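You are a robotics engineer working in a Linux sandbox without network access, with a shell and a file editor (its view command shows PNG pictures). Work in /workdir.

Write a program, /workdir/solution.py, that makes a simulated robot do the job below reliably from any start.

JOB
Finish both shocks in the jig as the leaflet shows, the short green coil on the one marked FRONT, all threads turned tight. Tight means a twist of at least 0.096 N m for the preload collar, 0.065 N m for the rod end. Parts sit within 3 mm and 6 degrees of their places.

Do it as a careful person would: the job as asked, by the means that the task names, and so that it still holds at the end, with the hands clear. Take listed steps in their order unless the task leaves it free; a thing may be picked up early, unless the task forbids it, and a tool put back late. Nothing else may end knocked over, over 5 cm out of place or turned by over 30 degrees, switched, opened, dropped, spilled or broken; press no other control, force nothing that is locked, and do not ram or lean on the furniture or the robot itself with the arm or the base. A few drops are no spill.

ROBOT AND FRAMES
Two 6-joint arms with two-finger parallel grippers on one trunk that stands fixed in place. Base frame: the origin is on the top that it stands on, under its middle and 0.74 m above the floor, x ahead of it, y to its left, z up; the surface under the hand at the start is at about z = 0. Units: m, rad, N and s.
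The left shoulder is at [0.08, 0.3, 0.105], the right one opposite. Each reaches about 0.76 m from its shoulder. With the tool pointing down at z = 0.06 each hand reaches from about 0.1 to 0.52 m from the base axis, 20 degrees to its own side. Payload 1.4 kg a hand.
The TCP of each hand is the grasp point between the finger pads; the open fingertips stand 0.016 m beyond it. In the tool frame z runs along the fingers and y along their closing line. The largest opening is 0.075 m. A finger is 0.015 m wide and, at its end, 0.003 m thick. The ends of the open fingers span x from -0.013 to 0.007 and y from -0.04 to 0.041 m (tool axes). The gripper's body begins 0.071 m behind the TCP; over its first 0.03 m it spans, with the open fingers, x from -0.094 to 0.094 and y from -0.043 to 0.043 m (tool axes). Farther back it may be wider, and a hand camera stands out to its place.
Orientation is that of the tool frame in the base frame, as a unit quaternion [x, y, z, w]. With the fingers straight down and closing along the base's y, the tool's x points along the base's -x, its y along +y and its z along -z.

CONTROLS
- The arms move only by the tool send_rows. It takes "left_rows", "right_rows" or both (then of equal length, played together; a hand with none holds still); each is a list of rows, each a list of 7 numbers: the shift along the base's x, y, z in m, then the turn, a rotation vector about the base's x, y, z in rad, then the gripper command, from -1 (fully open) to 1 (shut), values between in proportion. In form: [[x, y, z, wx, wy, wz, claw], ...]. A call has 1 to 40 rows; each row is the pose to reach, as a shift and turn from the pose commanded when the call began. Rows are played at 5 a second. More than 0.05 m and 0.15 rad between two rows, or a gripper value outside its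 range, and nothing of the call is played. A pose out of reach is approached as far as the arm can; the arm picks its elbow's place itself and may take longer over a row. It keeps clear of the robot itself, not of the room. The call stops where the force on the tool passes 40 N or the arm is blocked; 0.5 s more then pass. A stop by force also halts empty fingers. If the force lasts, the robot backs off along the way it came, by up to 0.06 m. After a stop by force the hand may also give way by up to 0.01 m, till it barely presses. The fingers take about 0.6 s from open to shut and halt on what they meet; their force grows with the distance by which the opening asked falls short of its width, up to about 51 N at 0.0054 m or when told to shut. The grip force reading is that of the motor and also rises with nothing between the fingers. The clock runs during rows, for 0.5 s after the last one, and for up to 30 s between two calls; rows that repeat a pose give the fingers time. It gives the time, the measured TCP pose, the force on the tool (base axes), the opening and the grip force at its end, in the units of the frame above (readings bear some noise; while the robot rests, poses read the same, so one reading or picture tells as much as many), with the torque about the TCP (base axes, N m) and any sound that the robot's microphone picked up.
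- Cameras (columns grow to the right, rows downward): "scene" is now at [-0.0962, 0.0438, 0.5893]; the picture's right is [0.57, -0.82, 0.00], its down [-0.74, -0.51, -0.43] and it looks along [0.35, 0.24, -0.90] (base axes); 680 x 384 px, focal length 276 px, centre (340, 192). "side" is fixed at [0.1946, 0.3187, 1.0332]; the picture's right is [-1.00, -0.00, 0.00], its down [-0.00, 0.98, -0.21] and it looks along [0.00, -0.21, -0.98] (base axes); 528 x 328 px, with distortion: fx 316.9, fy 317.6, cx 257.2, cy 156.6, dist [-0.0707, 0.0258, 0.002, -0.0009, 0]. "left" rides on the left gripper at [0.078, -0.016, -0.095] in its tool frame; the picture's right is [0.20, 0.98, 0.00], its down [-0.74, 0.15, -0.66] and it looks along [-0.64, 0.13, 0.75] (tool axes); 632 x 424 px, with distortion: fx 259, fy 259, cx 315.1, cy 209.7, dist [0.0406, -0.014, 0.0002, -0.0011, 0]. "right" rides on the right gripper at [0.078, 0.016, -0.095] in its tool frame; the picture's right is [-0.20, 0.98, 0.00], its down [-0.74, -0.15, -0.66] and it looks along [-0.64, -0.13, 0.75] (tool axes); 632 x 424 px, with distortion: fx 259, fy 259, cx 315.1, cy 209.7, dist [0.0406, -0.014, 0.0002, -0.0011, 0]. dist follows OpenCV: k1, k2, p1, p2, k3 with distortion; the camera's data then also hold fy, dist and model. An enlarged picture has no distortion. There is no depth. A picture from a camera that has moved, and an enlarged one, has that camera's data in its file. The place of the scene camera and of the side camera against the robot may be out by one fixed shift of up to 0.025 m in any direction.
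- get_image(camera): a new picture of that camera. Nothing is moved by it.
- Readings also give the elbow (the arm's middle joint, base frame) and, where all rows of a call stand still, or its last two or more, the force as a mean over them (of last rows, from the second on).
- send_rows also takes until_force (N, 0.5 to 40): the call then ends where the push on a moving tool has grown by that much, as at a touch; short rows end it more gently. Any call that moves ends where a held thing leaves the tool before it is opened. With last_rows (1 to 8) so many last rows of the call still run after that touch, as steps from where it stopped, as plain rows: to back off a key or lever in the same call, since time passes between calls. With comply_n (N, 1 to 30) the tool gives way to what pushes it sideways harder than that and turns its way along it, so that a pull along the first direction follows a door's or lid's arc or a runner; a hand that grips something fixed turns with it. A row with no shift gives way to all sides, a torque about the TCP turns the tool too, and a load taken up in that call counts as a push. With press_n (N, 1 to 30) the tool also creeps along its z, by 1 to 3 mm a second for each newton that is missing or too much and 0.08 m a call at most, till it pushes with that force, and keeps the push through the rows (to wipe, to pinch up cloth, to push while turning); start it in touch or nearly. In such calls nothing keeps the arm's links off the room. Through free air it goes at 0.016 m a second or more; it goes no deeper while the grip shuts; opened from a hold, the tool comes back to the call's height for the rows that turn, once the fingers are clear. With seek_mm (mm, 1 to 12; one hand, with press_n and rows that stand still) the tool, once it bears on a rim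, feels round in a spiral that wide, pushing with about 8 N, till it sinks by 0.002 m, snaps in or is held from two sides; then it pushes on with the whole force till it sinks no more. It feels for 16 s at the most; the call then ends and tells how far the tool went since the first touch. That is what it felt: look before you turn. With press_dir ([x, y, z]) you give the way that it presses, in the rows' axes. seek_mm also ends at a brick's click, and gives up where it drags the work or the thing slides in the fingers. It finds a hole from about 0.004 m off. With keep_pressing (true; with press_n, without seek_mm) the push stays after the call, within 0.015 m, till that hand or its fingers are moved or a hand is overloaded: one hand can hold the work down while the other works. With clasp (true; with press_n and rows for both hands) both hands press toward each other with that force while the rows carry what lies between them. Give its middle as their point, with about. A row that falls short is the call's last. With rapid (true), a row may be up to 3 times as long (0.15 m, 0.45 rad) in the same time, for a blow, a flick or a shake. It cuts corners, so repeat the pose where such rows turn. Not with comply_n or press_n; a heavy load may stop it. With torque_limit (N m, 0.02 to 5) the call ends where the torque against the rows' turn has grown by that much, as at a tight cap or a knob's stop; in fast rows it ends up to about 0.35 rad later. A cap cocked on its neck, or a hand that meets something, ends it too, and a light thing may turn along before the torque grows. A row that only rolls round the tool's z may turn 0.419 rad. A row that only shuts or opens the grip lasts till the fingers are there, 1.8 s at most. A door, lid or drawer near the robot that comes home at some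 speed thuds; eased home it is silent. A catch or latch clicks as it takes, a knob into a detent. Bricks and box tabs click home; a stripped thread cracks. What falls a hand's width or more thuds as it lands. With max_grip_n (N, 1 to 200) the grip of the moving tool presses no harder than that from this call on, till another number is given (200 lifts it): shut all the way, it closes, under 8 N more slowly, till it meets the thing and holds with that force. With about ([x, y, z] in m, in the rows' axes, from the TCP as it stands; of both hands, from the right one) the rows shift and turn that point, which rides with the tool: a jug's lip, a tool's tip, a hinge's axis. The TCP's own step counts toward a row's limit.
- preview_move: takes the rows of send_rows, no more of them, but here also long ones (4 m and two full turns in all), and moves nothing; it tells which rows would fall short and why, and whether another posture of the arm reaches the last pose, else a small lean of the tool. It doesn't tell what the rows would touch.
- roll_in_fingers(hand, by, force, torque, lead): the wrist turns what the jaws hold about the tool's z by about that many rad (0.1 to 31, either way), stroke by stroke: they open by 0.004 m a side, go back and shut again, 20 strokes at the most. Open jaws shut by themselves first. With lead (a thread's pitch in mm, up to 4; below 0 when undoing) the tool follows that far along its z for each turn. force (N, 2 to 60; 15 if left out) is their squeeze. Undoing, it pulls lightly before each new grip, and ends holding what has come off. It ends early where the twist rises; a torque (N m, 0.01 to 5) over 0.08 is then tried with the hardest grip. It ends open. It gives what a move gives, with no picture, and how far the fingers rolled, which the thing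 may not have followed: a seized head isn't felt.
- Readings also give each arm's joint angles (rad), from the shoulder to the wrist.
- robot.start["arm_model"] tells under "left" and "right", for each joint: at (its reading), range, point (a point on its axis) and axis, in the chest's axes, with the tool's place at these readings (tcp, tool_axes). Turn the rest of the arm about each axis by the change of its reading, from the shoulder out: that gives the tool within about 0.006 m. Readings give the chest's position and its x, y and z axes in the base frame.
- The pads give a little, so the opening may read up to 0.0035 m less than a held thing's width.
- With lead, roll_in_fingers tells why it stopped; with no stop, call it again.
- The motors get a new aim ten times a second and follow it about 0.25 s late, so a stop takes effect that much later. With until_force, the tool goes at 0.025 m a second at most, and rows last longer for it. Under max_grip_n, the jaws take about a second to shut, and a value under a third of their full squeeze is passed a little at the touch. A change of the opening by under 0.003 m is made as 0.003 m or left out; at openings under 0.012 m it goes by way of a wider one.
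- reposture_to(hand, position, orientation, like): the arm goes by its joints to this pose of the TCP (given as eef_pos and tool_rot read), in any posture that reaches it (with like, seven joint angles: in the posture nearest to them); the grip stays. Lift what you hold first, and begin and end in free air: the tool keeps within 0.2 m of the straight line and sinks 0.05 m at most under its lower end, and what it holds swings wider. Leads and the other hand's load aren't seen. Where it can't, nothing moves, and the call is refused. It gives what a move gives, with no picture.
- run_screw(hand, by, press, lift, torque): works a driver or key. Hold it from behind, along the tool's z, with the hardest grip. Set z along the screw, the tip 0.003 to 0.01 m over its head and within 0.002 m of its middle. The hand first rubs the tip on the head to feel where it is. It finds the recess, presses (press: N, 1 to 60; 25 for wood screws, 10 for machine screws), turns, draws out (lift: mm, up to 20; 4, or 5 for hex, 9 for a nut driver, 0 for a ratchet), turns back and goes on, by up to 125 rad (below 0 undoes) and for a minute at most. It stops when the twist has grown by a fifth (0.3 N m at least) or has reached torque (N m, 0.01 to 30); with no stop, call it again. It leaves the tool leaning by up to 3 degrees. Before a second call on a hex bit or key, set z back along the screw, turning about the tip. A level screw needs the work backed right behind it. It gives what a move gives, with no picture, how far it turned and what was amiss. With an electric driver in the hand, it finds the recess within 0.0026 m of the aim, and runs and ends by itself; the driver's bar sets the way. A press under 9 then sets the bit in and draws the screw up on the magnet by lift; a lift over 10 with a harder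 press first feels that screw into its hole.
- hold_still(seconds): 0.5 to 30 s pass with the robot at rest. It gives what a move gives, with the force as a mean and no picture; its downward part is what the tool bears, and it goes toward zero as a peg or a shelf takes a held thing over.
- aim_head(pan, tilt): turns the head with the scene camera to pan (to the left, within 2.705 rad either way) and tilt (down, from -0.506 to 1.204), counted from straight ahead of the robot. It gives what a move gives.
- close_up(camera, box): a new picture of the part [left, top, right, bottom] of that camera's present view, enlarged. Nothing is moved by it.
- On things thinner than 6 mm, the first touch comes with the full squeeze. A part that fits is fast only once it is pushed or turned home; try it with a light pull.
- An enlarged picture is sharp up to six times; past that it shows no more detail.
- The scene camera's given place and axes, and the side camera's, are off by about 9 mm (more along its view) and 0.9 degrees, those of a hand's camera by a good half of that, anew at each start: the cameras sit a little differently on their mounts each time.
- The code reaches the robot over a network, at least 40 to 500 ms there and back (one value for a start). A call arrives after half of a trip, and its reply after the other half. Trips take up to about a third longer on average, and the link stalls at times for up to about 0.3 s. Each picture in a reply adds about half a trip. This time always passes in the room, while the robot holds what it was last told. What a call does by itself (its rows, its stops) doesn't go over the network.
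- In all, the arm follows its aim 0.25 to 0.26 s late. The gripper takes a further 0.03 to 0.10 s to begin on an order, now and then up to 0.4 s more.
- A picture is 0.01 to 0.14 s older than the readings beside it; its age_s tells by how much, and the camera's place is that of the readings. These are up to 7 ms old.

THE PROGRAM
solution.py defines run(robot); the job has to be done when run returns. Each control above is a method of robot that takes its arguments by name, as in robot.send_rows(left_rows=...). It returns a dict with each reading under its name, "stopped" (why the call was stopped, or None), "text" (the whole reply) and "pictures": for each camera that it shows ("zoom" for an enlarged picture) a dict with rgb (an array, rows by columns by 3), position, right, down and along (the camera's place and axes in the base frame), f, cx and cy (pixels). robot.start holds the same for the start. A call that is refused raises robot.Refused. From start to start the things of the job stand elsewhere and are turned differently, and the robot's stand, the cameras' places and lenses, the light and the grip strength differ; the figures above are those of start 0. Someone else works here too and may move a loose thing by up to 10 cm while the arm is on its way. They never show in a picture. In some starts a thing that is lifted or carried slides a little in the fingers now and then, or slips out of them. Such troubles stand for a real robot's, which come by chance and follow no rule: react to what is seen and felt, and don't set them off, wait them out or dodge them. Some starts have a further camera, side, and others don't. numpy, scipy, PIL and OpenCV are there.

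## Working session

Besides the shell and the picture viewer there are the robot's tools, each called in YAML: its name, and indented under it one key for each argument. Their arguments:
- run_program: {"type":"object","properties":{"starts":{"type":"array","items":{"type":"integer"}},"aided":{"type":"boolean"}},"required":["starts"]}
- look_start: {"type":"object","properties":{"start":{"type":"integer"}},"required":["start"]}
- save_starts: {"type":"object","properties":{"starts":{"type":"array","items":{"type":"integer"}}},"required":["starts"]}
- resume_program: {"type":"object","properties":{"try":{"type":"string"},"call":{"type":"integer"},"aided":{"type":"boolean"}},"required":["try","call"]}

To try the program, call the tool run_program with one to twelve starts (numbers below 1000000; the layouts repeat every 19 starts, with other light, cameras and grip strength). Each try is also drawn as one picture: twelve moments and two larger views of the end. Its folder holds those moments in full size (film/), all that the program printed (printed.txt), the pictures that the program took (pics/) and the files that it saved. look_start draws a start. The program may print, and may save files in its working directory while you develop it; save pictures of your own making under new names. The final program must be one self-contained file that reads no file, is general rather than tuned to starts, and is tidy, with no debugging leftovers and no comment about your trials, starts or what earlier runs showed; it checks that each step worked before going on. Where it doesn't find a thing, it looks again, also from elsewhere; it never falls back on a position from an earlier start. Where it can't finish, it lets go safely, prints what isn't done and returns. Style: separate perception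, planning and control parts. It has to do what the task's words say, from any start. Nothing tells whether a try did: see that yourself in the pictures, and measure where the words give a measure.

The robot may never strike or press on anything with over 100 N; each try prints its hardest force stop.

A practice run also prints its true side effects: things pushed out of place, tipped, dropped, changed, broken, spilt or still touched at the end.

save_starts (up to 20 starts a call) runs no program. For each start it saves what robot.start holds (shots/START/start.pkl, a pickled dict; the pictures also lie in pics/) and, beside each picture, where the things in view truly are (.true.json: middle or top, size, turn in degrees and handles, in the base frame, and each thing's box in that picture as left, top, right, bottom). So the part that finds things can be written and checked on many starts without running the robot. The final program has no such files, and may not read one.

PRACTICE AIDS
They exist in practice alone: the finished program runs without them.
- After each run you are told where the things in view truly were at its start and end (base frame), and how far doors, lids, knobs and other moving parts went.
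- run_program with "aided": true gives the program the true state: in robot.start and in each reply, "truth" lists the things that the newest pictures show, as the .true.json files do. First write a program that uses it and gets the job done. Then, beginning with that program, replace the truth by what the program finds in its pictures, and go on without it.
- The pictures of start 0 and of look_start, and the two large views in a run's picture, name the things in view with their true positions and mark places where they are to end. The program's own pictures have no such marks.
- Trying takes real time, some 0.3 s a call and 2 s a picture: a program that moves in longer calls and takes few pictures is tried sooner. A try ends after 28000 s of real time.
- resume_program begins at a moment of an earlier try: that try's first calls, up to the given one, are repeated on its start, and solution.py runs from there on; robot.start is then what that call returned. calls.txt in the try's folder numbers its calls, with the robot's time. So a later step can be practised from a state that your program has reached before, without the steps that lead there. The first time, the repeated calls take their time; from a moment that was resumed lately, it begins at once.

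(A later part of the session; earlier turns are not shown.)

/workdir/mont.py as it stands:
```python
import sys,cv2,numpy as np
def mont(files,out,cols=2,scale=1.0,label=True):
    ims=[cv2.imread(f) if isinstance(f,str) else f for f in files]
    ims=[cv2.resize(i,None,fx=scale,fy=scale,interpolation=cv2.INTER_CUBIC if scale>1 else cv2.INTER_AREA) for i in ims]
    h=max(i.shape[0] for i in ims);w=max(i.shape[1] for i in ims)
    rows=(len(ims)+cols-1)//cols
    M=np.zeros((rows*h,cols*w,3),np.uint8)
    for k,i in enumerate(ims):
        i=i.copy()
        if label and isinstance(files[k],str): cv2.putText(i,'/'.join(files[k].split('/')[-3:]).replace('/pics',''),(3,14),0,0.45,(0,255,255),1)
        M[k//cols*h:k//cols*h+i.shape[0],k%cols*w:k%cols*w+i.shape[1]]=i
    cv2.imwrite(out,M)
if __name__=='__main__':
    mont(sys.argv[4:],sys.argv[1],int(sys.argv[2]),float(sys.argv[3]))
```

View /workdir/v/a.jpg

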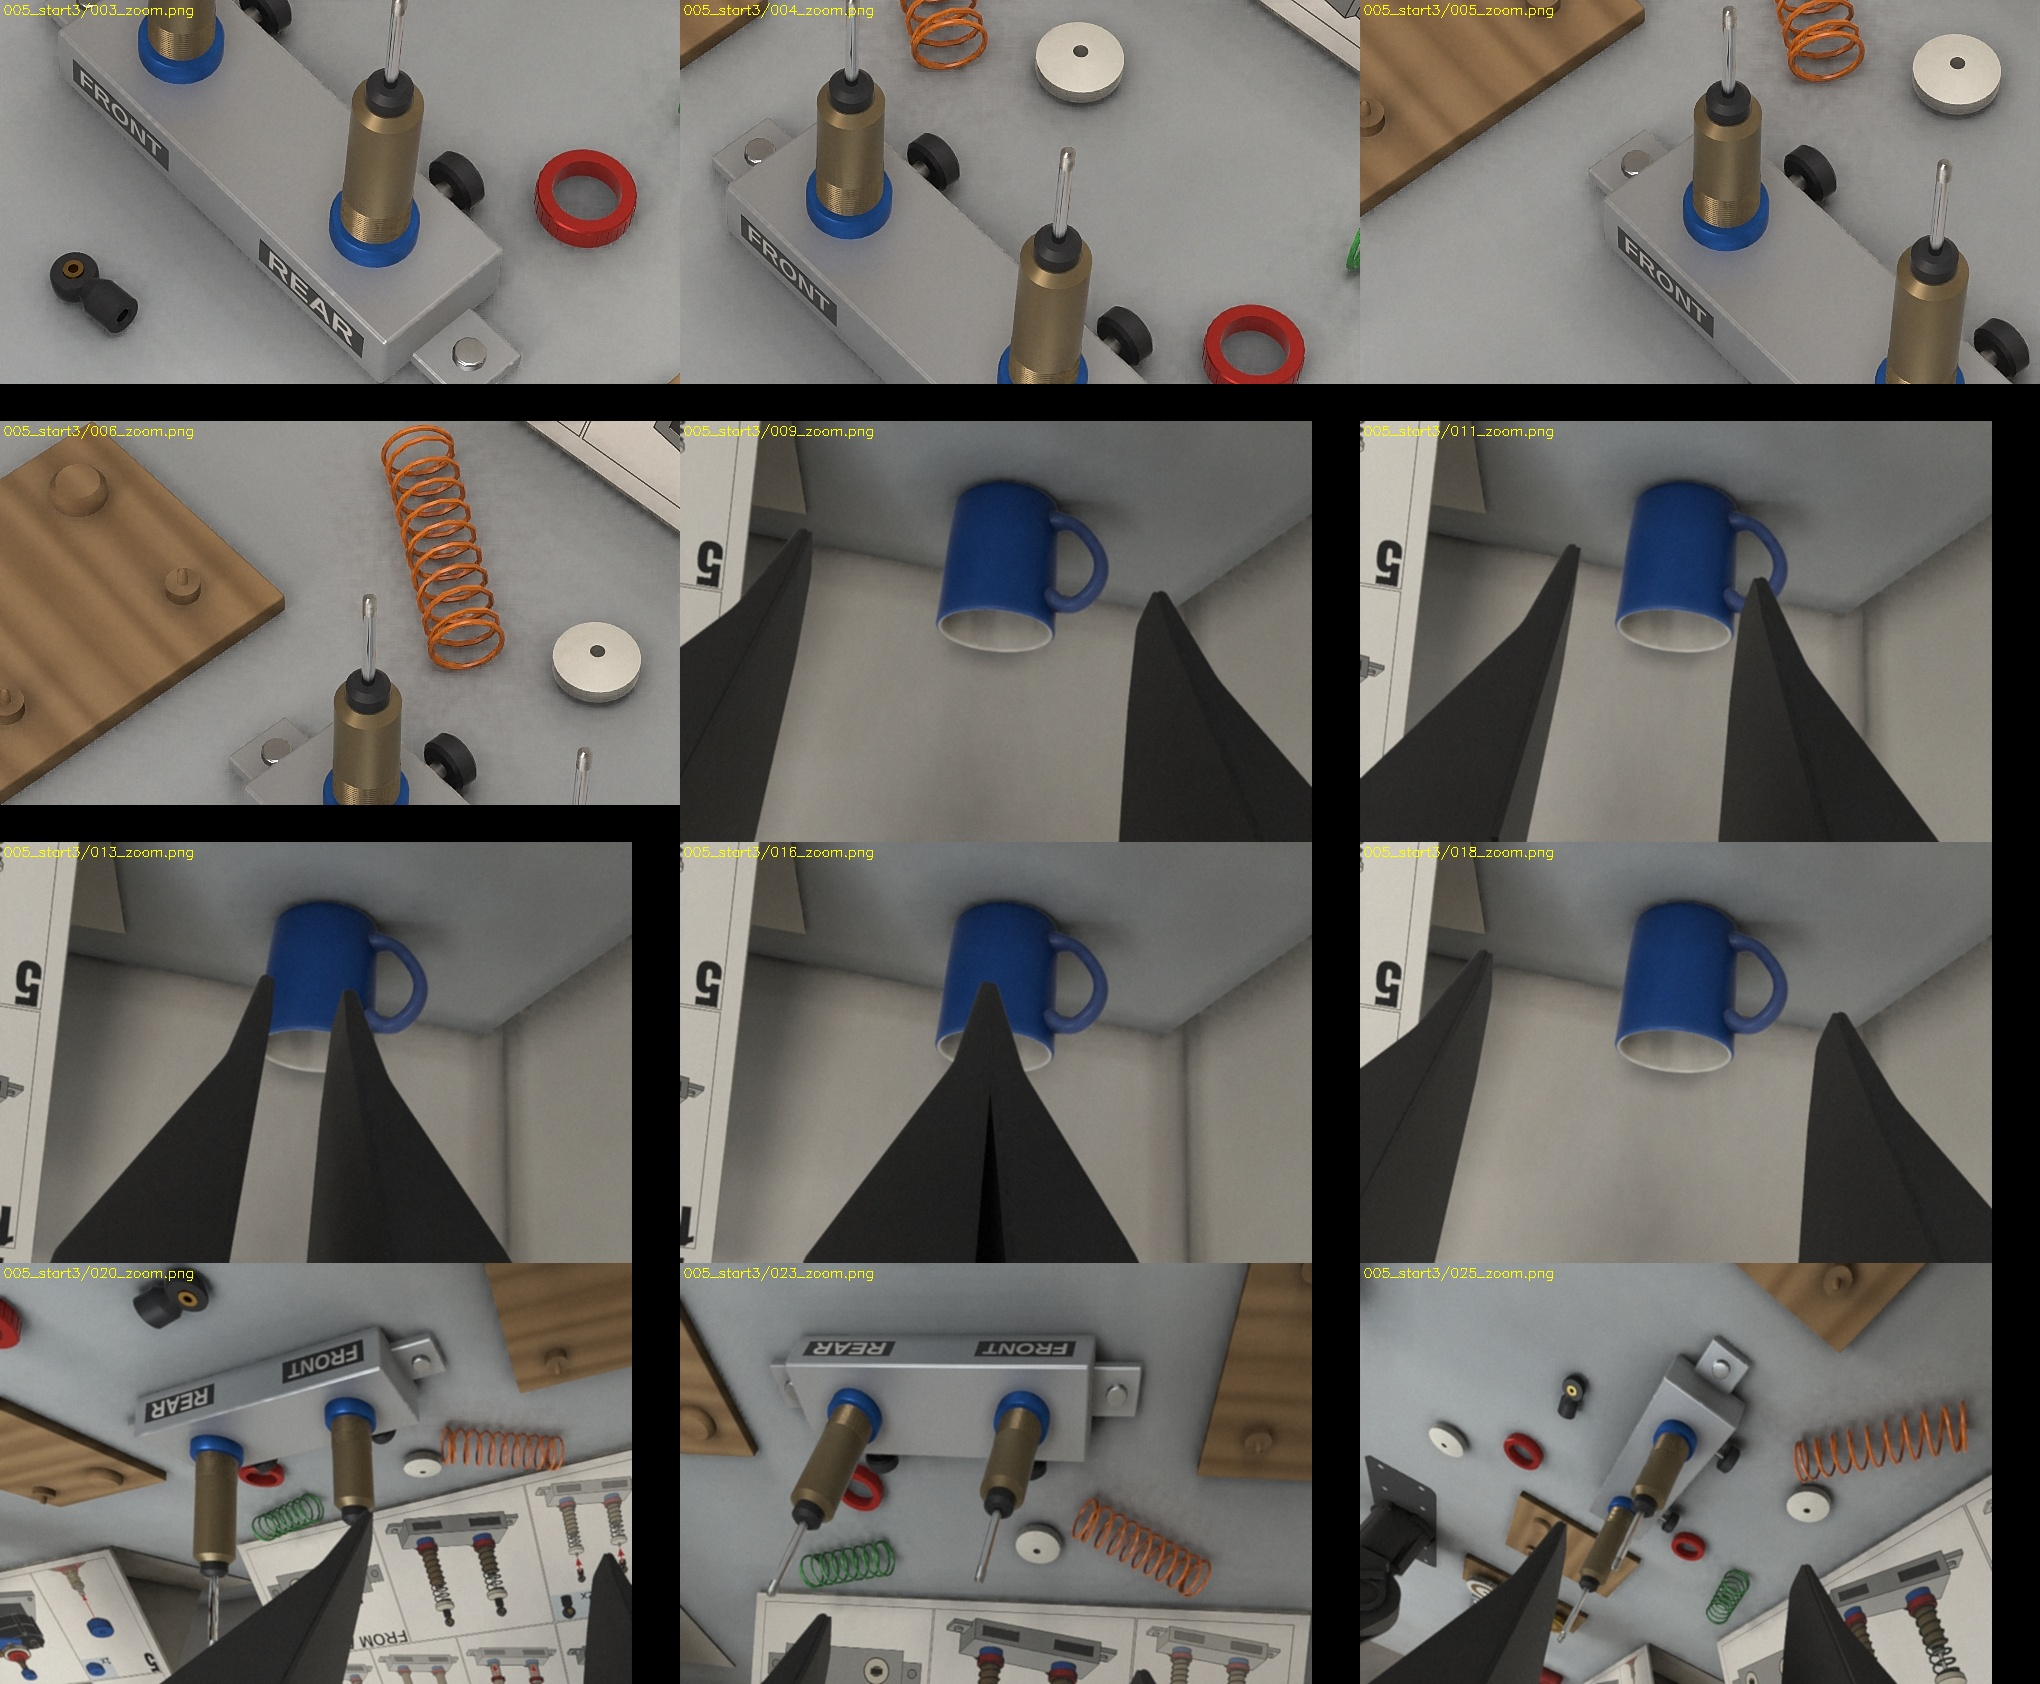

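```bash
cd /workdir; cat > t2.py <<'E'
import json,numpy as np,cv2
np.set_printoptions(precision=1,suppress=True,linewidth=150)
def cam(f): return {k:np.array(v) for k,v in json.load(open(f)).items()}
def ray(c,u): return c['along']+c['right']*(u[0]-c['cx'])/c['f']+c['down']*(u[1]-c['cy'])/c['f']
def hit(c,u,ax,val):
    r=ray(c,u);return 1000*(c['position']+r*(val/1000-c['position'][ax])/r[ax])
c=cam('runs/003_start1/pics/003_zoom.json');k=1768/1624/1.3
U=lambda x,y:(x*k,y*k-384)
b=hit(c,U(487,915),2,0);print('bottom corner',b)
t=hit(c,U(485,850),0,b[0]);print('top corner',t)
for n,u in dict(fl=(137,662),br=(578,772)).items():print(n,hit(c,U(*u),2,t[2]))
for n,u in dict(f1=(153,693),f2=(256,737),f3=(257,775),f4=(156,729),r1=(351,798),r2=(463,846),r3=(464,887),r4=(352,837)).items():print(n,hit(c,U(*u),0,b[0]))
X=(b[0]+hit(c,U(578,772),2,t[2])[0])/2
for n,u in dict(capb=(456,773),capt=(456,757),bodyt=(454,603),bumpb=(454,590),bumpt=(454,574),tip=(453,458),fcapb=(254,670),fbody=(246,537),fbump=(244,510)).items():print(n,hit(c,U(*u),0,X))
d=(np.array([X,-30,50])/1000-c['position'])@c['along'];s=d/c['f']*k*1000
print([round(w*s,1) for w in (83,66,44,14)])
ims=[cv2.imread('runs/005_start3/pics/003_zoom.png')[235:350,30:160],cv2.imread('runs/005_start3/pics/004_zoom.png')[135:310,320:450],cv2.imread('runs/004_start18/pics/031_zoom.png')[190:335,180:310][::-1,::-1],cv2.imread('runs/004_start18/pics/031_zoom.png')[10:150,360:490][::-1,::-1]]
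from mont import mont
mont(ims,'v/a.jpg',4,3.5)
E
python3 t2.py
```

```text
bottom corner [262.9 -80.5   0. ]
top corner [262.9 -79.6  25.9]
fl [263.8  64.1  25.9]
br [308.5 -80.7  25.9]
f1 [262.9  56.8  17.2]
f2 [262.9  12.   22.1]
f3 [262.9  12.4   6.1]
f4 [262.9  56.7   2.1]
r1 [262.9 -27.1  17.9]
r2 [262.9 -71.2  22.8]
r3 [262.9 -71.6   6.4]
r4 [262.9 -27.    1.7]
capb [285.7 -50.6  25. ]
capt [285.7 -50.6  31.5]
bodyt [285.7 -49.9  91.1]
bumpb [285.7 -49.9  96. ]
bumpt [285.7 -50.  101.9]
tip [285.7 -49.7 143.6]
fcapb [285.7  32.9  24.2]
fbody [285.7  33.5  77.5]
fbump [285.7  33.8  87.9]
[np.float64(25.6), np.float64(20.4), np.float64(13.6), np.float64(4.3)]
```

View /workdir/v/a.jpg

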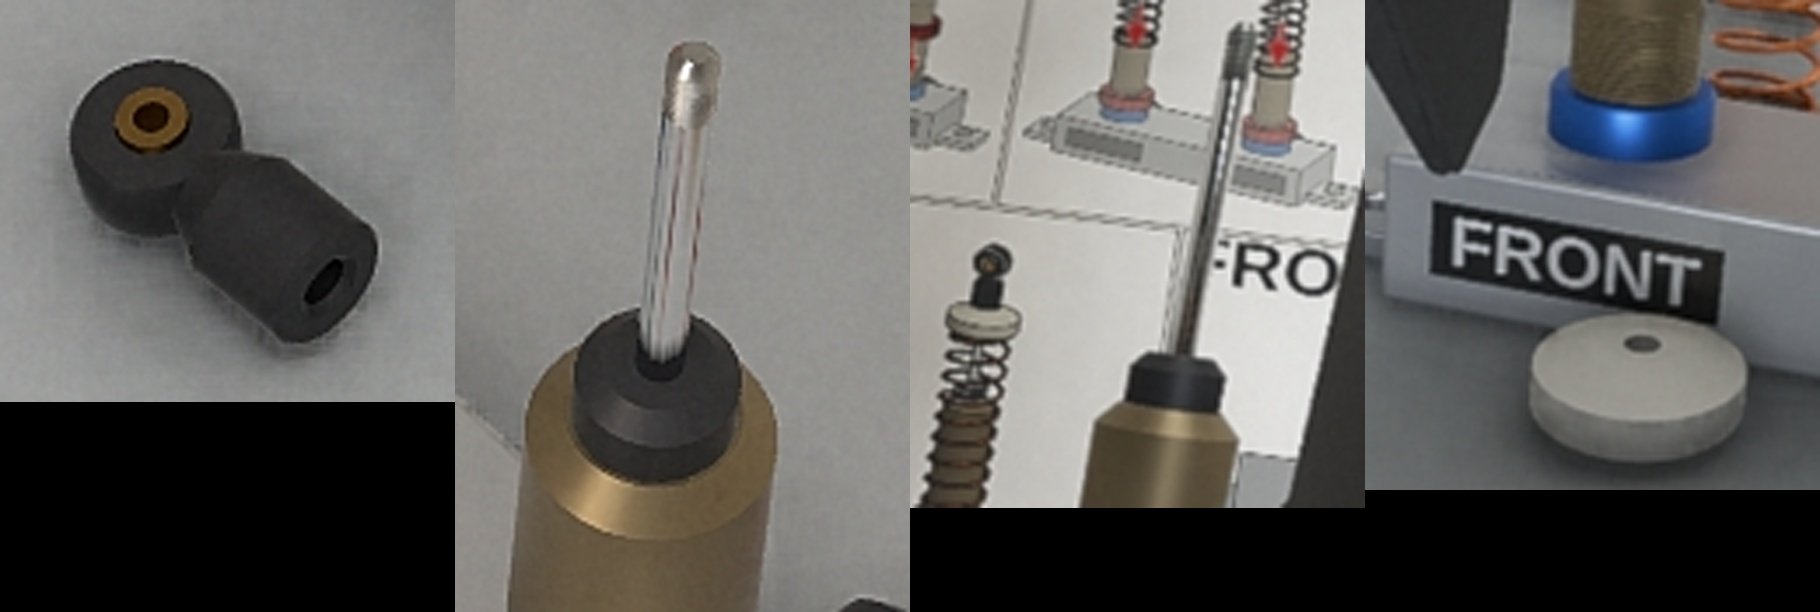

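```bash
cd /workdir; mkdir -p src; cat > src/a_geometry.py <<'E'
"""Assemble two model-car shocks in a jig: collars, coils, spring cups, rod ends."""
import itertools

import cv2
import numpy as np
from scipy.optimize import least_squares
from scipy.spatial import ConvexHull
from scipy.spatial.transform import Rotation

MM = 0.001
DEG = np.pi / 180
X, Y, Z = np.eye(3)

# =============================================================================
# Geometry: a pose is a 4 x 4 matrix
# =============================================================================


def norm(v):
    return float(np.sqrt(np.dot(v, v)))


def unit(v):
    return v / np.maximum(np.linalg.norm(v, axis=-1, keepdims=True), 1e-12)


def skew(v):
    return np.array([[0, -v[2], v[1]], [v[2], 0, -v[0]], [-v[1], v[0], 0]])


def rotation(vector):
    angle = norm(vector)
    if angle < 1e-12:
        return np.eye(3)
    k = skew(vector) / angle
    return np.eye(3) + np.sin(angle) * k + (1 - np.cos(angle)) * k @ k


def rotation_vector(matrix):
    axis = 0.5 * (matrix - matrix.T)[(2, 0, 1), (1, 2, 0)]
    sine, cosine = norm(axis), 0.5 * (np.trace(matrix[:3, :3]) - 1)
    if cosine < -0.99:
        return Rotation.from_matrix(matrix[:3, :3]).as_rotvec()
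    return axis * (np.arctan2(sine, cosine) / sine if sine > 1e-9 else 1.0)


def swing(a, b):
    """The shortest rotation vector that takes direction a to direction b."""
    axis = np.cross(a, b)
    return unit(axis) * np.arctan2(norm(axis), np.dot(a, b))


def make_pose(position=(0, 0, 0), turn=(0, 0, 0)):
    pose = np.eye(4)
    pose[:3, :3] = turn if np.ndim(turn) == 2 else rotation(turn)
    pose[:3, 3] = position
    return pose


def inverse(pose):
    return make_pose(-pose[:3, 3] @ pose[:3, :3], pose[:3, :3].T)


def transform(pose, points):
    return np.asarray(points) @ pose[:3, :3].T + pose[:3, 3]


def moved(pose, shift=(0, 0, 0), turn=(0, 0, 0), about=None):
    """The pose after a turn about a point (its own origin by default) and a shift."""
    about = pose[:3, 3] if about is None else about
    matrix = rotation(turn)
    return make_pose(about + matrix @ (pose[:3, 3] - about) + shift, matrix @ pose[:3, :3])


def difference(goal, pose):
    """The shift and turn, as six numbers, that take pose to goal."""
    return np.r_[goal[:3, 3] - pose[:3, 3], rotation_vector(goal[:3, :3] @ pose[:3, :3].T)]


def ramp(value, zero, one):
    return np.clip((value - zero) / (one - zero), 0, 1)


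class Lathe:
    """A solid of revolution. Its outline runs counter-clockwise as (radius, height, material) in mm."""

    def __init__(self, *outline):
        self.outline = MM * np.array([corner[:2] for corner in outline], float)
        self.materials = np.array([corner[2] for corner in outline[:-1]])

    def contours(self, eye, spacing):
        """Points and tangents along the rims and the silhouette lines."""
        points, tangents = [], []
        for radius, height in np.unique(self.outline, axis=0):
            if radius > 0:
                angle = np.linspace(0, 2 * np.pi, max(12, int(2 * np.pi * radius / spacing)), endpoint=False)
                points.append(np.c_[radius * np.cos(angle), radius * np.sin(angle), 0 * angle + height])
                tangents.append(np.c_[-np.sin(angle), np.cos(angle), 0 * angle])
        for (r0, z0), (r1, z1) in zip(self.outline, self.outline[1:]):
            cosine = (r0 + (r1 - r0) * (eye[2] - z0) / (z1 - z0)) / max(norm(eye[:2]), 1e-9) if z1 != z0 else 2
            for side in (-1, 1) if abs(cosine) < 1 else ():
                angle = np.arctan2(eye[1], eye[0]) + side * np.arccos(cosine)
                out = np.array([np.cos(angle), np.sin(angle), 0])
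                line, tangent = sample_line(r0 * out + z0 * Z, r1 * out + z1 * Z, spacing)
                points.append(line)
                tangents.append(tangent)
        return np.vstack(points), np.vstack(tangents)

    def cast(self, eye, rays):
        """Distance and material of the first hit of each ray."""
        (r0, z0), (r1, z1) = self.outline[:-1].T[..., None], self.outline[1:].T[..., None]
        flat = z1 == z0
        slope = (r1 - r0) / np.where(flat, 1, z1 - z0)
        base, gain = r0 + slope * (eye[2] - z0), slope * rays[:, 2]
        across, along = (rays[:, :2] ** 2).sum(1), rays[:, :2] @ eye[:2]
        a, b, c = across - gain ** 2, along - base * gain, eye[:2] @ eye[:2] - base ** 2
        with np.errstate(invalid="ignore", divide="ignore"):
            t = (z0 - eye[2]) / rays[:, 2]
            radius = np.sqrt(eye[:2] @ eye[:2] + 2 * t * along + t * t * across)
            depth = np.where(flat & (t > 0) & ((radius - r0) * (radius - r1) <= 0), t, np.inf)
            for side in (-1, 1):
                t = (side * np.sqrt(b * b - a * c) - b) / a
                height = eye[2] + t * rays[:, 2]
                depth = np.where(~flat & (t > 0) & ((height - z0) * (height - z1) <= 0) & (t < depth), t, depth)
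        return depth.min(0), self.materials[depth.argmin(0)]


class Block:
    """The convex hull of corners given in mm."""

    def __init__(self, corners, material):
        self.corners = MM * np.array(corners, float)
        self.material = material
        hull = ConvexHull(self.corners)
        self.planes = np.unique(hull.equations.round(9), axis=0)
        self.edges = [np.intersect1d(hull.simplices[i], hull.simplices[j])
                      for i, others in enumerate(hull.neighbors) for j in others
                      if i < j and hull.equations[i, :3] @ hull.equations[j, :3] < 0.995]

    def contours(self, eye, spacing):
        lines = [sample_line(*self.corners[edge], spacing) for edge in self.edges]
        return np.vstack([line for line, _ in lines]), np.vstack([tangent for _, tangent in lines])

    def cast(self, eye, rays):
        slope = rays @ self.planes[:, :3].T
        t = -(self.planes[:, :3] @ eye + self.planes[:, 3]) / np.where(slope == 0, 1e-12, slope)
        enter, leave = np.where(slope < 0, t, 0).max(1), np.where(slope >= 0, t, np.inf).min(1)
        return np.where(enter < leave, enter, np.inf), np.full(len(rays), self.material)


def sample_line(start, end, spacing):
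    count = max(1, int(norm(end - start) / spacing))
    share = (np.arange(count)[:, None] + 0.5) / count
    return start + share * (end - start), np.tile(unit(end - start), (count, 1))


def placed(shape, pose):
    """A shape is a list of (solid, pose); this gives it in the frame that pose is given in."""
    return [(solid, pose @ own) for solid, own in shape]


def cast(shape, eye, rays):
    depth, material = np.full(len(rays), np.inf), np.zeros(len(rays), int)
    for solid, pose in shape:
        distance, kind = solid.cast((eye - pose[:3, 3]) @ pose[:3, :3], rays @ pose[:3, :3])
        nearer = distance < depth
        depth[nearer], material[nearer] = distance[nearer], kind[nearer]
    return depth, material

E
cat > src/c_vision.py <<'E'

# =============================================================================
# Perception: pictures, colours and fitting of known shapes to edges
# =============================================================================


class View:
    """An undistorted picture, scaled so that the table's grey is (1, 1, 1), and its camera's pose."""

    def __init__(self, picture, pose, grey):
        self.rgb = (picture["rgb"] / grey).astype(np.float32)
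        self.focal = picture["f"]
        self.centre = np.array([picture["cx"], picture["cy"]]) - 0.5
        self.size = np.array(self.rgb.shape[1::-1])
        self.pose = pose
        self.hidden = []

    @property
    def eye(self):
        return self.pose[:3, 3]

    def project(self, points):
        local = (points - self.eye) @ self.pose[:3, :3]
        return self.focal * local[..., :2] / np.maximum(local[..., 2:], 1e-6) + self.centre

    def rays(self, pixels):
        flat = (np.asarray(pixels) - self.centre) / self.focal
        return unit(flat @ self.pose[:3, :2].T + self.pose[:3, 2])

    def on_level(self, pixels, height):
        rays = self.rays(pixels)
        return self.eye + rays * (height - self.eye[2]) / np.minimum(rays[..., 2:], -1e-3)

    def contains(self, pixels, border=0):
        return ((pixels >= border) & (pixels <= self.size - 1 - border)).all(-1)

    def sample(self, pixels, image=None):
        pixels = np.asarray(pixels, np.float32)
        grid = pixels if pixels.ndim == 3 else pixels[None]
        values = cv2.remap(self.rgb if image is None else image, grid, None, cv2.INTER_LINEAR,
                           borderMode=cv2.BORDER_REPLICATE)
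        return values if pixels.ndim == 3 else values[0]


HUES = {  # hue, its half width, and the saturations at which likeness is 0 and 1
    BLUE: (216, 22, 0.25, 0.7),
    RED: (0, 10, 0.3, 0.65),
    BRASS: (39, 14, 0.1, 0.35),
    GREEN: (127, 32, 0.12, 0.4),
    ORANGE: (22, 6, 0.3, 0.65),
    WOOD: (33, 7, 0.25, 0.45),
}


def likeness(material, rgb):
    """How much each colour of an image looks like the material: 0 not at all, 1 or more fully."""
    hue, saturation, value = np.moveaxis(cv2.cvtColor(np.ascontiguousarray(rgb), cv2.COLOR_RGB2HSV), -1, 0)
    if material == BLACK:
        return np.maximum(np.log(0.95 / (value + 0.03)) / 0.7 - 5 * np.maximum(saturation * value - 0.05, 0), 0)
    if material == WHITE:
        return np.maximum(1.6 * (value - 0.45) - 3 * np.maximum(saturation - 0.15, 0), 0)
    if material == METAL:
        return ramp(saturation, 0.4, 0.2)
    centre, width, dull, full = HUES[material]
    off = np.abs((hue - centre + 180) % 360 - 180)
    return (ramp(off, 1.5 * width, width) * ramp(value, 0.06, 0.15)
            * np.clip((saturation - dull) / (full - dull), 0, 1.3))


def visible_edges(view, shape, others, spacing):
    """Contour points of the shape at which the material changes, as (points, normals, materials).

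    The normals lie in the picture and point away from the material that is named.
    """
    points, tangents = [], []
    for solid, pose in shape:
        own_points, own_tangents = solid.contours((view.eye - pose[:3, 3]) @ pose[:3, :3], spacing)
        points.append(transform(pose, own_points))
        tangents.append(own_tangents @ pose[:3, :3].T)
    points, tangents = np.vstack(points), np.vstack(tangents)
    inside = view.contains(view.project(points), 4)
    points, tangents = points[inside], tangents[inside]
    pixels = view.project(points)
    normals = unit(view.project(points + 0.1 * MM * tangents) - pixels) @ np.array([[0, 1], [-1, 0]])
    rays = view.rays(np.vstack([pixels + step * normals for step in (-0.3, 0.3, -2.5, 2.5)]))
    depth, kind = (a.reshape(4, -1) for a in cast(shape, view.eye, rays))
    other_depth, other_kind = (a.reshape(4, -1) for a in cast(others, view.eye, rays))
    own = depth < other_depth
    kind = np.where(own, kind, other_kind)
    distance = np.linalg.norm(points - view.eye, axis=1)
    keep = ((depth[:2].max(0) > distance - 0.7 * MM) & (other_depth.min(0) > distance - 4 * MM) & own[:2].any(0)
            & (kind[0] != kind[1]) & (kind[0] == kind[2]) & (kind[1] == kind[3]))
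    first = own[0] * kind[0] > own[1] * kind[1]
    return points[keep], np.where(first[:, None], normals, -normals)[keep], np.where(first, *kind[:2])[keep]


def find_edges(view, pixels, normals, materials, reach):
    """Search along each normal for the material's edge; gives its offset and a weight from 0 to 1."""
    steps = np.arange(-reach - 4, reach + 5)
    strips = view.sample(pixels[:, None] + steps[None, :, None] * normals[:, None])
    beside = normals[:, None, ::-1] * (1, -1)
    for side in (-1, 1):
        strips += view.sample(pixels[:, None] + side * beside + steps[None, :, None] * normals[:, None])
    strips = cv2.GaussianBlur(strips / 3, (5, 1), 0.7)
    slope = np.linalg.norm(strips[:, 2:] - strips[:, :-2], axis=2)
    before, here, after = slope[:, 2:-4], slope[:, 3:-3], slope[:, 4:-2]
    quality = np.zeros_like(here)
    for material in np.unique(materials):
        rows = materials == material
        like = likeness(material, strips[rows])
        inner, outer = (like[:, 1:-7] + like[:, 2:-6]) / 2, (like[:, 6:-2] + like[:, 7:-1]) / 2
        contrast = 0.3 if material == METAL else ramp(inner - outer, 0.03, 0.35)
        quality[rows] = ramp(inner, 0.2, 0.7) * contrast
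    quality *= (here >= before) & (here >= after)
    quality *= ramp(here, 0.03, 0.12)
    best = (quality * here ** 0.3 * np.exp(-0.8 * (steps[4:-4] / reach) ** 2)).argmax(1)
    rows = np.arange(len(best))
    before, here, after = before[rows, best], here[rows, best], after[rows, best]
    offset = best - reach + np.clip(0.5 * (after - before) / np.maximum(2 * here - before - after, 1e-6), -0.5, 0.5)
    return offset, quality[rows, best]


def edge_jacobian(view, points, normals, origin):
    """How far each point moves along its normal in the picture for a shift and a turn about origin."""
    local = (points - view.eye) @ view.pose[:3, :3]
    slope = np.c_[normals, -(normals * local[:, :2]).sum(1) / local[:, 2]] * view.focal / local[:, 2:]
    slope = slope @ view.pose[:3, :3].T
    return np.c_[slope, np.cross(points - origin, slope)]


class Fit:
    """A fitted pose, the information matrix that the pictures gave, and the share of edges found."""

    def __init__(self, pose, information, support, count):
        self.pose, self.information, self.support, self.count = pose, information, support, count


def fit_shape(views, shape, pose, spread, others=(), reaches=(14, 8, 4, 3), expected=None):
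    """Fit a shape's pose to the edges in the views.

    spread holds the six standard deviations of the prior about expected (the starting pose by default).
    shape may be a function of the view.
    """
    expected = pose if expected is None else expected
    prior = np.diag(1 / np.square(spread))
    result = Fit(pose, np.zeros((6, 6)), 0.0, 0)
    for reach in reaches:
        rows = []
        for view in views:
            spacing = 5 * norm(pose[:3, 3] - view.eye) / view.focal
            solids = placed(shape(view) if callable(shape) else shape, pose)
            points, normals, materials = visible_edges(view, solids, [*others, *view.hidden], spacing)
            if len(points):
                offset, quality = find_edges(view, view.project(points), normals, materials, reach)
                rows.append(np.c_[edge_jacobian(view, points, normals, pose[:3, 3]), offset, quality, materials])
        if sum(map(len, rows)) < 8:
            return Fit(pose, np.zeros((6, 6)), 0.0, 0)
        rows = np.vstack(rows)
        jacobian, (offset, quality, materials) = rows[:, :6], rows[:, 6:].T
        step, pull = np.zeros(6), prior @ difference(expected, pose)
        for scale in np.geomspace(reach, max(0.6, reach / 8), 7):
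            weight = quality / (1 + ((offset - jacobian @ step) / scale) ** 2) ** 2 / max(1.5, reach / 2) ** 2
            information = jacobian.T * weight @ jacobian
            step = np.linalg.solve(information + prior, jacobian.T @ (weight * offset) + pull)
        pose = moved(pose, step[:3], step[3:])
        found = ((quality > 0.25) & (np.abs(offset - jacobian @ step) < 1.3))[materials != METAL]
        result = Fit(pose, information, found.sum() / max(len(found), 1), int(found.sum()))
    return result

E
cat > src/b_shapes.py <<'E'

# =============================================================================
# The things of the job
# =============================================================================

NOTHING, METAL, WOOD, WHITE, BRASS, BLACK, GREEN, ORANGE, BLUE, RED = range(10)
E
cat > dv.py <<'E'
import pickle,glob,sys,time
for f in sorted(glob.glob('/workdir/src/*.py')): exec(compile(open(f).read(),f,'exec'))
from mont import mont
np.set_printoptions(precision=2,suppress=True,linewidth=170)
SC=np.array([1000]*3+[180/np.pi]*3)
def campose(p): return make_pose(p['position'],Rotation.from_matrix(np.c_[p['right'],p['down'],p['along']]).as_matrix())
def draw(view,shape,others=(),k=1,img=None,col=(0,255,0),sp=3):
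    if img is None: img=cv2.resize(np.clip(view.rgb[...,::-1]*140,0,255).astype(np.uint8),None,fx=k,fy=k,interpolation=cv2.INTER_CUBIC)
    if not len(shape): return img
    P,N,M=visible_edges(view,shape,[*others,*view.hidden],sp*norm(shape[0][1][:3,3]-view.eye)/view.focal)
    for u in (view.project(P)+0.5)*k-0.5: img[int(round(u[1])),int(round(u[0]))]=col
    return img
E
cat > t3.py <<'E'
from dv import *
G0=dict(sp=42,capr=12.7,top=25.5,capt=33.5,ch=1.0,br=10.1,bf=77.5,brr=91.5,cone=3.4,kr=6.7,kh=5,kc=2,kt=4.3,sf=129,sr=143.5,bx=22.5,by=72)
def jig(g):
    S=[(Block([(x*g['bx'],y*g['by'],z) for x in(-1,1) for y in(-1,1) for z in(0,g['top'])],METAL),np.eye(4))]
    for s,b,t in((1,g['bf'],g['sf']),(-1,g['brr'],g['sr'])):
        k=b+g['cone']
        S.append((Lathe((0,g['top'],BLUE),(g['capr'],g['top'],BLUE),(g['capr'],g['capt']-g['ch'],BLUE),(g['capr']-g['ch'],g['capt'],BLUE),(g['br'],g['capt'],BRASS),(g['br'],b,BRASS),(g['kr'],k,BLACK),(g['kr'],k+g['kh'],BLACK),(g['kt'],k+g['kh']+g['kc'],BLACK),(2,k+g['kh']+g['kc'],METAL),(2,t-0.7,METAL),(1.3,t,METAL),(0,t)),make_pose((0,s*g['sp']*MM,0))))
    return S
def fingers(gap):
    S=[]
    for s in(-1,1):
        S.append((Block([(x,s*y,z) for x,y,z in[(10,-5,22),(-10,-5,22),(10,8,22),(-10,8,22),(10,-5,-65),(-90,-5,-65),(10,32,-65),(-90,32,-65)]],BLACK),make_pose((0,s*gap/2,0))))
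    return S
def load(run):
    L=pickle.load(open(run+'/log.pkl','rb'));V=[]
    for h in('left','right'):
        E=[e for e in L if e['tag']=='jig' and e['args']['camera']==h]
        px=np.vstack([e['r']['pictures']['zoom']['rgb'][:150:4,::4].reshape(-1,3) for e in E]).astype(float)
        grey=np.median(px[np.ptp(px,axis=1)<0.25*px.max(1)],0)
        for e in E:
            p=e['r']['pictures']['zoom'];v=View(p,campose(p),grey);st=e['state']
            v.tool=make_pose(st[h+'_eef_pos'],Rotation.from_quat(st[h+'_tool_rot']).as_matrix());v.q=np.array(st[h+'_joint angles'])[[0,1,3,4,5,6]];v.h=h
            v.hidden=placed(fingers(0.075),v.tool);v.truth=e['r'].get('truth');v.grey=grey;v.F=np.r_[st[h+'_ft_force'],st[h+'_moment']];V.append(v)
    return V,L[0]
def coarse(v,shape,J):
    ys,xs=np.mgrid[0:v.size[1]:4,0:v.size[0]:4];d,m=cast(placed(shape,J),v.eye,v.rays(np.c_[xs.ravel(),ys.ravel()]));m=m.reshape(xs.shape)
    sc=0
    for k,w in((BLUE,3),(BRASS,1)):
        t=(m==k).astype('f');t-=cv2.GaussianBlur(t,(0,0),5)
        sc=sc+w*cv2.matchTemplate(np.pad(likeness(k,v.rgb[::4,::4]).astype('f'),30),t,cv2.TM_CCORR)
    s=(np.array(cv2.minMaxLoc(sc)[3])-30)*4
    c=J[:3,3]+0.05*Z
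    return moved(J,turn=swing(c-v.eye,v.rays(v.project(c)+s)),about=v.eye)
if __name__=='__main__':
  for run in sys.argv[1:]:
    V,S=load(run);J=make_pose(S['J']);sh=jig(G0);ims=[];out=[]
    for v in V:
        t=time.time()
        f=fit_shape([v],sh,coarse(v,sh,J),[0.02]*3+[0.1]*3,reaches=(25,20,14,8,4,3,3))
        out.append(f.pose)
        if run==sys.argv[1]:print(v.h,difference(J@inverse(f.pose)@v.tool,v.tool)*SC,'%.2f'%f.support,f.count,v.q)
        ims.append(draw(v,placed(sh,f.pose)))
    pickle.dump(out,open(run+'/poses.pkl','wb'))
  mont(ims[::11],'v/a.png',2)
E
python3 t3.py runs/005_start3 runs/005_start1 runs/005_start8
```

```text
left [ 6.01 12.67 -3.31  3.82 -0.68 -0.66] 0.87 122 [ 1.26 -0.41  2.12  1.09  2.15  0.73]
left [ 4.96 10.42 -3.18  3.38  0.46 -1.24] 0.88 173 [ 1.04 -0.24  1.69  1.25  1.74  0.75]
left [ 4.66  9.74  1.3   2.14  1.18 -1.34] 0.81 117 [ 0.54 -0.04  1.7   1.31  1.16 -0.63]
left [ 6.48 11.4  -0.97  3.11  1.28 -0.73] 0.86 161 [ 0.85 -0.12  1.65  1.24  1.37  0.23]
left [ 5.36 12.07 -2.99  2.83  1.08 -0.92] 0.82 133 [ 0.73 -0.45  2.    1.1   1.32 -0.59]
left [ 7.31 13.81 -6.05  3.47 -0.05 -0.73] 0.95 177 [ 1.14 -0.61  2.18  0.95  1.66  0.33]
left [ 5.48 10.01 -5.23  3.55  0.36 -1.03] 0.90 166 [ 1.11 -0.49  1.85  1.18  1.71  0.84]
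left [10.18 13.16  0.25  3.91  0.31 -0.63] 0.87 131 [ 1.19 -0.33  1.68  1.36  1.51 -0.04]
left [ 4.52  8.66  0.55  3.29  1.03 -0.85] 0.89 151 [ 0.99 -0.35  1.77  1.45  1.72  0.87]
left [ 2.56  6.38  3.57  2.21  1.36 -1.19] 0.80 174 [0.57 0.11 1.46 1.46 1.41 0.45]
left [ 4.85  9.43  0.18  3.03  0.96 -0.88] 0.86 172 [ 0.93 -0.06  1.52  1.45  1.67  0.77]
left [ 7.92 13.44 -2.12  3.06  0.89 -1.  ] 0.88 119 [ 0.93 -0.46  1.98  1.19  1.3  -0.3 ]
left [ 2.4  10.14 -2.09  2.99  0.77 -1.16] 0.93 172 [ 0.81 -0.36  1.91  1.15  1.55  0.35]
left [ 2.08  6.69  0.27  2.51  1.31 -0.82] 0.92 159 [ 0.64 -0.39  1.9   1.33  1.36  0.81]
left [ 8.53 11.51 -3.31  3.69  0.01 -0.77] 0.85 162 [ 1.24 -0.23  1.68  1.27  1.67  0.77]
left [ 9.52 12.09  3.05  3.83  1.03 -1.2 ] 0.75 112 [ 1.   -0.1   1.61  1.39  1.5  -0.68]
left [ 7.08 11.21 -4.37  3.97 -0.4  -0.52] 0.89 168 [ 1.36 -0.67  1.96  1.3   1.94  0.94]
left [ 4.73 10.88 -6.32  3.91 -0.03 -0.58] 0.91 166 [ 1.18 -0.65  2.22  0.91  1.88  0.82]
left [ 5.69 10.66  2.69  2.95  1.26 -1.03] 0.85 148 [ 0.84 -0.13  1.59  1.45  1.38  0.1 ]
left [ 7.42 11.46 -4.71  3.5   0.44 -0.82] 0.88 170 [ 1.1  -0.31  1.83  1.09  1.63  0.78]
left [ 5.27 12.44 -6.22  3.18  0.28 -0.78] 0.89 171 [ 0.96 -0.7   2.14  1.04  1.42  0.22]
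left [ 9.48 14.64 -1.44  3.51 -0.06 -0.84] 0.78 101 [ 1.15 -0.48  1.89  1.33  1.56 -0.55]
right [ -0.59 -12.32  -0.14  -1.24   1.14   0.09] 0.85 131 [ 0.8  -0.5   2.05  1.06  1.41 -0.67]
right [-1.27 -8.87  0.48 -1.69  1.28  0.13] 0.91 140 [ 1.22 -0.48  1.93  1.16  1.86  0.29]
right [-4.2  -5.53  3.4  -0.97  1.38  0.29] 0.91 125 [ 0.83 -0.2   1.72  1.31  1.73  0.11]
right [  0.15 -10.72   3.88  -1.63   1.21  -0.08] 0.89 134 [ 1.21  0.    1.52  1.41  1.8  -0.12]
right [-1.85 -8.81  3.63 -1.52  1.02  0.27] 0.91 155 [ 1.04 -0.25  1.72  1.26  1.48  0.19]
right [-1.85 -5.92  6.25 -1.31  1.41  0.12] 0.87 144 [0.98 0.14 1.38 1.48 1.55 0.18]
right [-3.07 -6.59  4.88 -1.43  0.97 -0.22] 0.92 134 [ 1.06 -0.59  1.97  1.34  1.54  0.58]
right [-2.75 -5.06  5.25 -0.74  1.19  0.26] 0.92 129 [ 0.63 -0.24  2.05  0.99  1.24  0.19]
right [-2.59 -4.44  4.39 -0.87  1.28  0.1 ] 0.91 187 [ 0.7  -0.35  1.92  1.16  1.39  0.4 ]
right [-0.7  -2.23  5.55 -1.    1.37 -0.08] 0.84 189 [0.82 0.12 1.44 1.41 1.56 0.66]
right [-2.36 -7.91  4.93 -1.25  1.36  0.18] 0.88 130 [ 0.81 -0.08  1.68  1.27  1.41 -0.14]
right [-2.86 -3.79  2.01 -1.51  1.22  0.24] 0.87 164 [ 1.04 -0.46  2.05  1.03  1.78  0.81]
right [-1.3  -8.46  5.   -1.45  1.27  0.13] 0.86 138 [0.98 0.03 1.41 1.37 1.35 0.09]
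right [-0.88 -7.59  3.52 -1.52  0.85  0.02] 0.95 157 [ 1.04 -0.06  1.56  1.27  1.4   0.34]
right [ -1.83 -10.26  -1.47  -1.87   0.76  -0.02] 0.96 103 [ 1.42 -0.67  2.26  0.99  2.13  0.28]
right [-2.78 -9.13  4.03 -1.03  1.27  0.11] 0.87 146 [ 0.78 -0.26  1.79  1.28  1.42 -0.28]
right [-0.94 -5.74 -2.44 -1.33  0.16  0.58] 0.90 122 [ 1.35 -0.65  2.25  1.1   2.09  0.99]
right [-2.09 -0.2   4.68 -1.49  0.77 -0.08] 0.89 141 [ 1.08 -0.54  1.96  1.39  1.72  1.3 ]
right [  1.07 -12.55   2.45  -1.51   0.96   0.28] 0.94 110 [ 1.02 -0.37  1.84  1.29  1.22 -0.5 ]
right [-2.11 -5.73  6.57 -0.35  1.66 -0.31] 0.87 65 [ 0.54  0.02  1.72  1.28  1.21 -0.18]
right [-2.57 -7.54  4.93 -1.15  1.19  0.03] 0.92 177 [ 0.84 -0.39  1.81  1.33  1.33  0.17]
right [-0.87 -1.36  4.92 -1.47  1.12 -0.08] 0.88 91 [ 1.05 -0.52  2.14  1.18  1.68  1.17]
```

View /workdir/v/a.png

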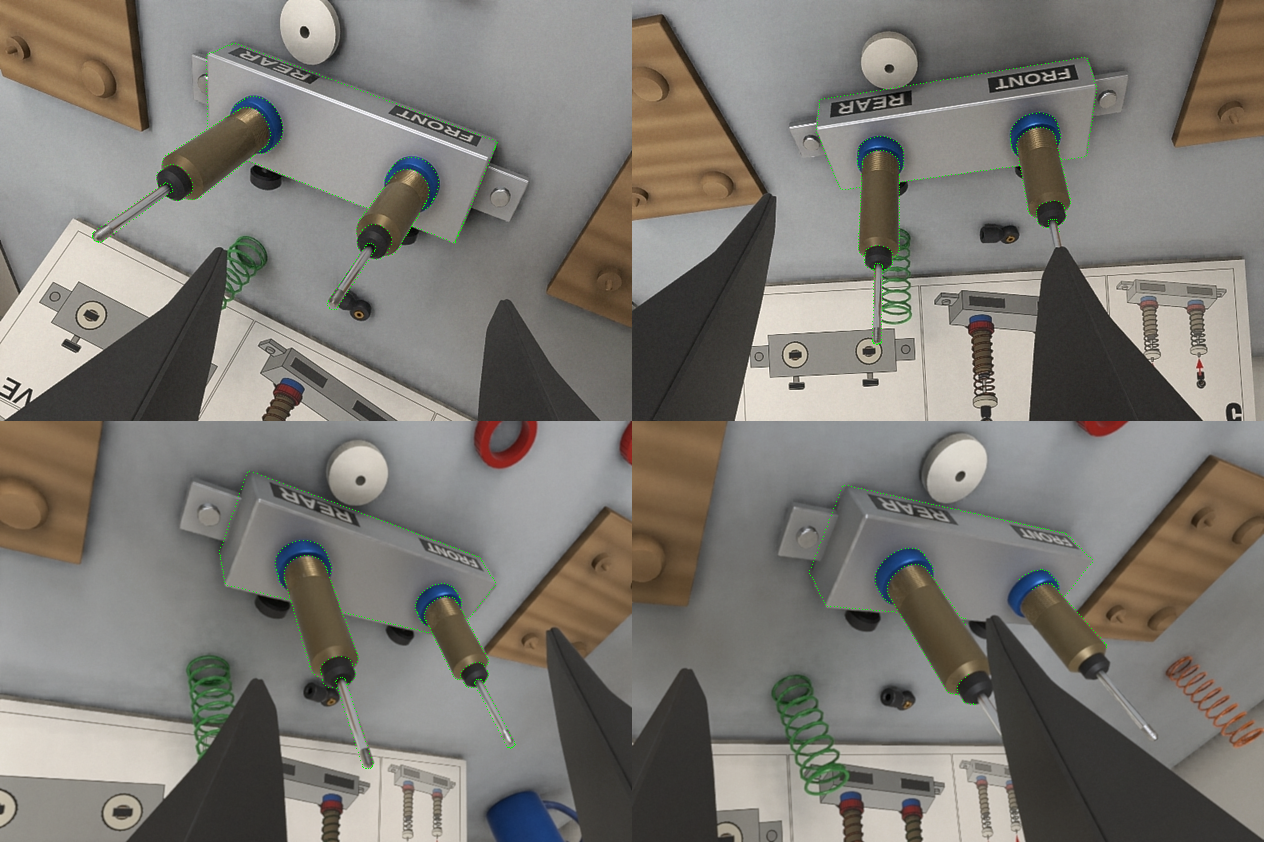

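```bash
cd /workdir; cat >> dv.py <<'E'
from scipy.spatial import cKDTree
def refine_geo(fn,G,free,groups,poses,spread,reach=3,expected=None,others=lambda k:(),damp=1.0):
    "groups: list of lists of views sharing one pose. fn(G,view)->shape"
    n=len(free);H=np.eye(n)*damp;b=np.zeros(n);res=[];back=[]
    for k,(vs,P) in enumerate(zip(groups,poses)):
        A=np.zeros((6+n,6+n));r=np.zeros(6+n)
        for v in vs:
            sp=4*norm(P[:3,3]-v.eye)/v.focal
            pts,nr,mat=visible_edges(v,placed(fn(G,v),P),[*others(k),*v.hidden],sp)
            if len(pts)<5:continue
            u=v.project(pts);off,ql=find_edges(v,u,nr,mat,reach)
            Jg=np.zeros((len(u),n))
            for i,name in enumerate(free):
                G2=dict(G);G2[name]+=0.03;PP=[];TT=[]
                for so,po in placed(fn(G2,v),P):
                    a,t=so.contours((v.eye-po[:3,3])@po[:3,:3],sp);PP.append(transform(po,a));TT.append(t@po[:3,:3].T)
                PP=np.vstack(PP);d,j=cKDTree(PP).query(pts)
                Jg[:,i]=((v.project(PP[j])-u)*nr).sum(1)/0.03*(d<0.1*MM)
            Jf=np.c_[edge_jacobian(v,pts,nr,P[:3,3]),Jg];w=ql/(1+(off/max(0.8,reach/3))**2)**2
            A+=Jf.T*w@Jf;r+=Jf.T@(w*off);res.append(np.c_[off,ql,mat])
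        pr=np.diag(1/np.square(spread));A[:6,:6]+=pr
        if expected is not None:r[:6]+=pr@difference(expected[k],P)
        S=np.linalg.solve(A[:6,:6],np.c_[A[:6,6:],r[:6]]);back.append(S)
        H+=A[6:,6:]-A[6:,:6]@S[:,:-1];b+=r[6:]-A[6:,:6]@S[:,-1]
    d=np.linalg.solve(H,b);G=dict(G)
    for i,name in enumerate(free):G[name]=round(float(G[name]+d[i]),3)
    poses=[moved(P,*(S[:,-1]-S[:,:-1]@d).reshape(2,3)) for P,S in zip(poses,back)]
    res=np.vstack(res)
    print({int(m):(len(x),round(float(np.mean(x[:,1]>0.25)),2),round(float(np.median(x[x[:,1]>0.25,0])),2),round(float(np.median(abs(x[x[:,1]>0.25,0]))),2)) for m in np.unique(res[:,2]) for x in [res[res[:,2]==m]]})
    return G,poses
E
cat > t4.py <<'E'
from t3 import *
V=[];P=[];runs=sorted(glob.glob('runs/005*'))
for run in runs:
    V+=load(run)[0];P+=pickle.load(open(run+'/poses.pkl','rb'))
G=G0;cache={}
def fn(g,v):
    k=tuple(g.values())
    if k not in cache:cache[k]=jig(g)
    return cache[k]
for it in range(5):
    G,P=refine_geo(fn,G,[k for k in G if k not in('sp',)],[[v] for v in V],P,[1]*6,reach=4 if it<3 else 3);print(G)
F=[fit_shape([v],jig(G),p,[0.02]*3+[0.1]*3,reaches=(4,3,3)) for v,p in zip(V,P)]
pickle.dump([dict(h=v.h,q=v.q,tool=v.tool,cam=v.pose,J=f.pose,I=f.information,F=v.F) for v,f in zip(V,F)],open('fits.pkl','wb'))
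print(np.median([np.sqrt(np.diag(np.linalg.inv(f.information)))*SC for f in F],0))
E
time python3 t4.py
```

```text
{1: (25363, 0.86, -0.04, 0.88), 4: (9647, 0.96, -0.62, 0.64), 5: (6384, 0.97, -0.1, 0.54), 8: (10882, 0.96, 0.17, 0.21)}
{'sp': 42, 'capr': 12.779, 'top': 24.385, 'capt': 32.352, 'ch': 1.07, 'br': 9.879, 'bf': 76.244, 'brr': 90.282, 'cone': 3.227, 'kr': 6.506, 'kh': 4.986, 'kc': 2.718, 'kt': 3.661, 'sf': 127.087, 'sr': 141.794, 'bx': 22.932, 'by': 71.777}
{1: (25435, 0.86, -0.07, 0.68), 4: (9610, 0.96, -0.22, 0.29), 5: (6124, 0.99, 0.05, 0.28), 8: (11124, 0.95, -0.01, 0.13)}
{'sp': 42, 'capr': 12.767, 'top': 23.646, 'capt': 31.562, 'ch': 0.982, 'br': 9.814, 'bf': 75.454, 'brr': 89.461, 'cone': 3.082, 'kr': 6.457, 'kh': 4.971, 'kc': 3.126, 'kt': 3.413, 'sf': 125.517, 'sr': 140.688, 'bx': 23.217, 'by': 71.639}
{1: (25406, 0.86, -0.1, 0.48), 4: (9603, 0.96, -0.14, 0.22), 5: (5965, 0.99, 0.06, 0.24), 8: (11183, 0.94, -0.02, 0.11)}
{'sp': 42, 'capr': 12.748, 'top': 23.214, 'capt': 31.124, 'ch': 0.925, 'br': 9.789, 'bf': 74.997, 'brr': 88.982, 'cone': 3.018, 'kr': 6.451, 'kh': 4.936, 'kc': 3.437, 'kt': 3.188, 'sf': 124.448, 'sr': 140.047, 'bx': 23.371, 'by': 71.553}
{1: (25379, 0.83, -0.06, 0.35), 4: (9596, 0.96, -0.11, 0.2), 5: (5842, 0.99, 0.05, 0.24), 8: (11193, 0.94, -0.02, 0.1)}
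{'sp': 42, 'capr': 12.735, 'top': 23.002, 'capt': 30.921, 'ch': 0.906, 'br': 9.776, 'bf': 74.784, 'brr': 88.752, 'cone': 2.977, 'kr': 6.444, 'kh': 4.938, 'kc': 3.602, 'kt': 3.02, 'sf': 124.006, 'sr': 139.744, 'bx': 23.449, 'by': 71.513}
{1: (25391, 0.83, -0.05, 0.32), 4: (9615, 0.96, -0.1, 0.19), 5: (5769, 0.99, 0.05, 0.23), 8: (11203, 0.94, -0.03, 0.1)}
{'sp': 42, 'capr': 12.728, 'top': 22.895, 'capt': 30.818, 'ch': 0.888, 'br': 9.771, 'bf': 74.669, 'brr': 88.631, 'cone': 2.958, 'kr': 6.441, 'kh': 4.941, 'kc': 3.762, 'kt': 2.861, 'sf': 123.748, 'sr': 139.582, 'bx': 23.488, 'by': 71.486}
[0.35 0.39 0.48 0.17 0.23 0.18]
real	0m38.667s
user	0m37.785s
sys	0m0.593s
```

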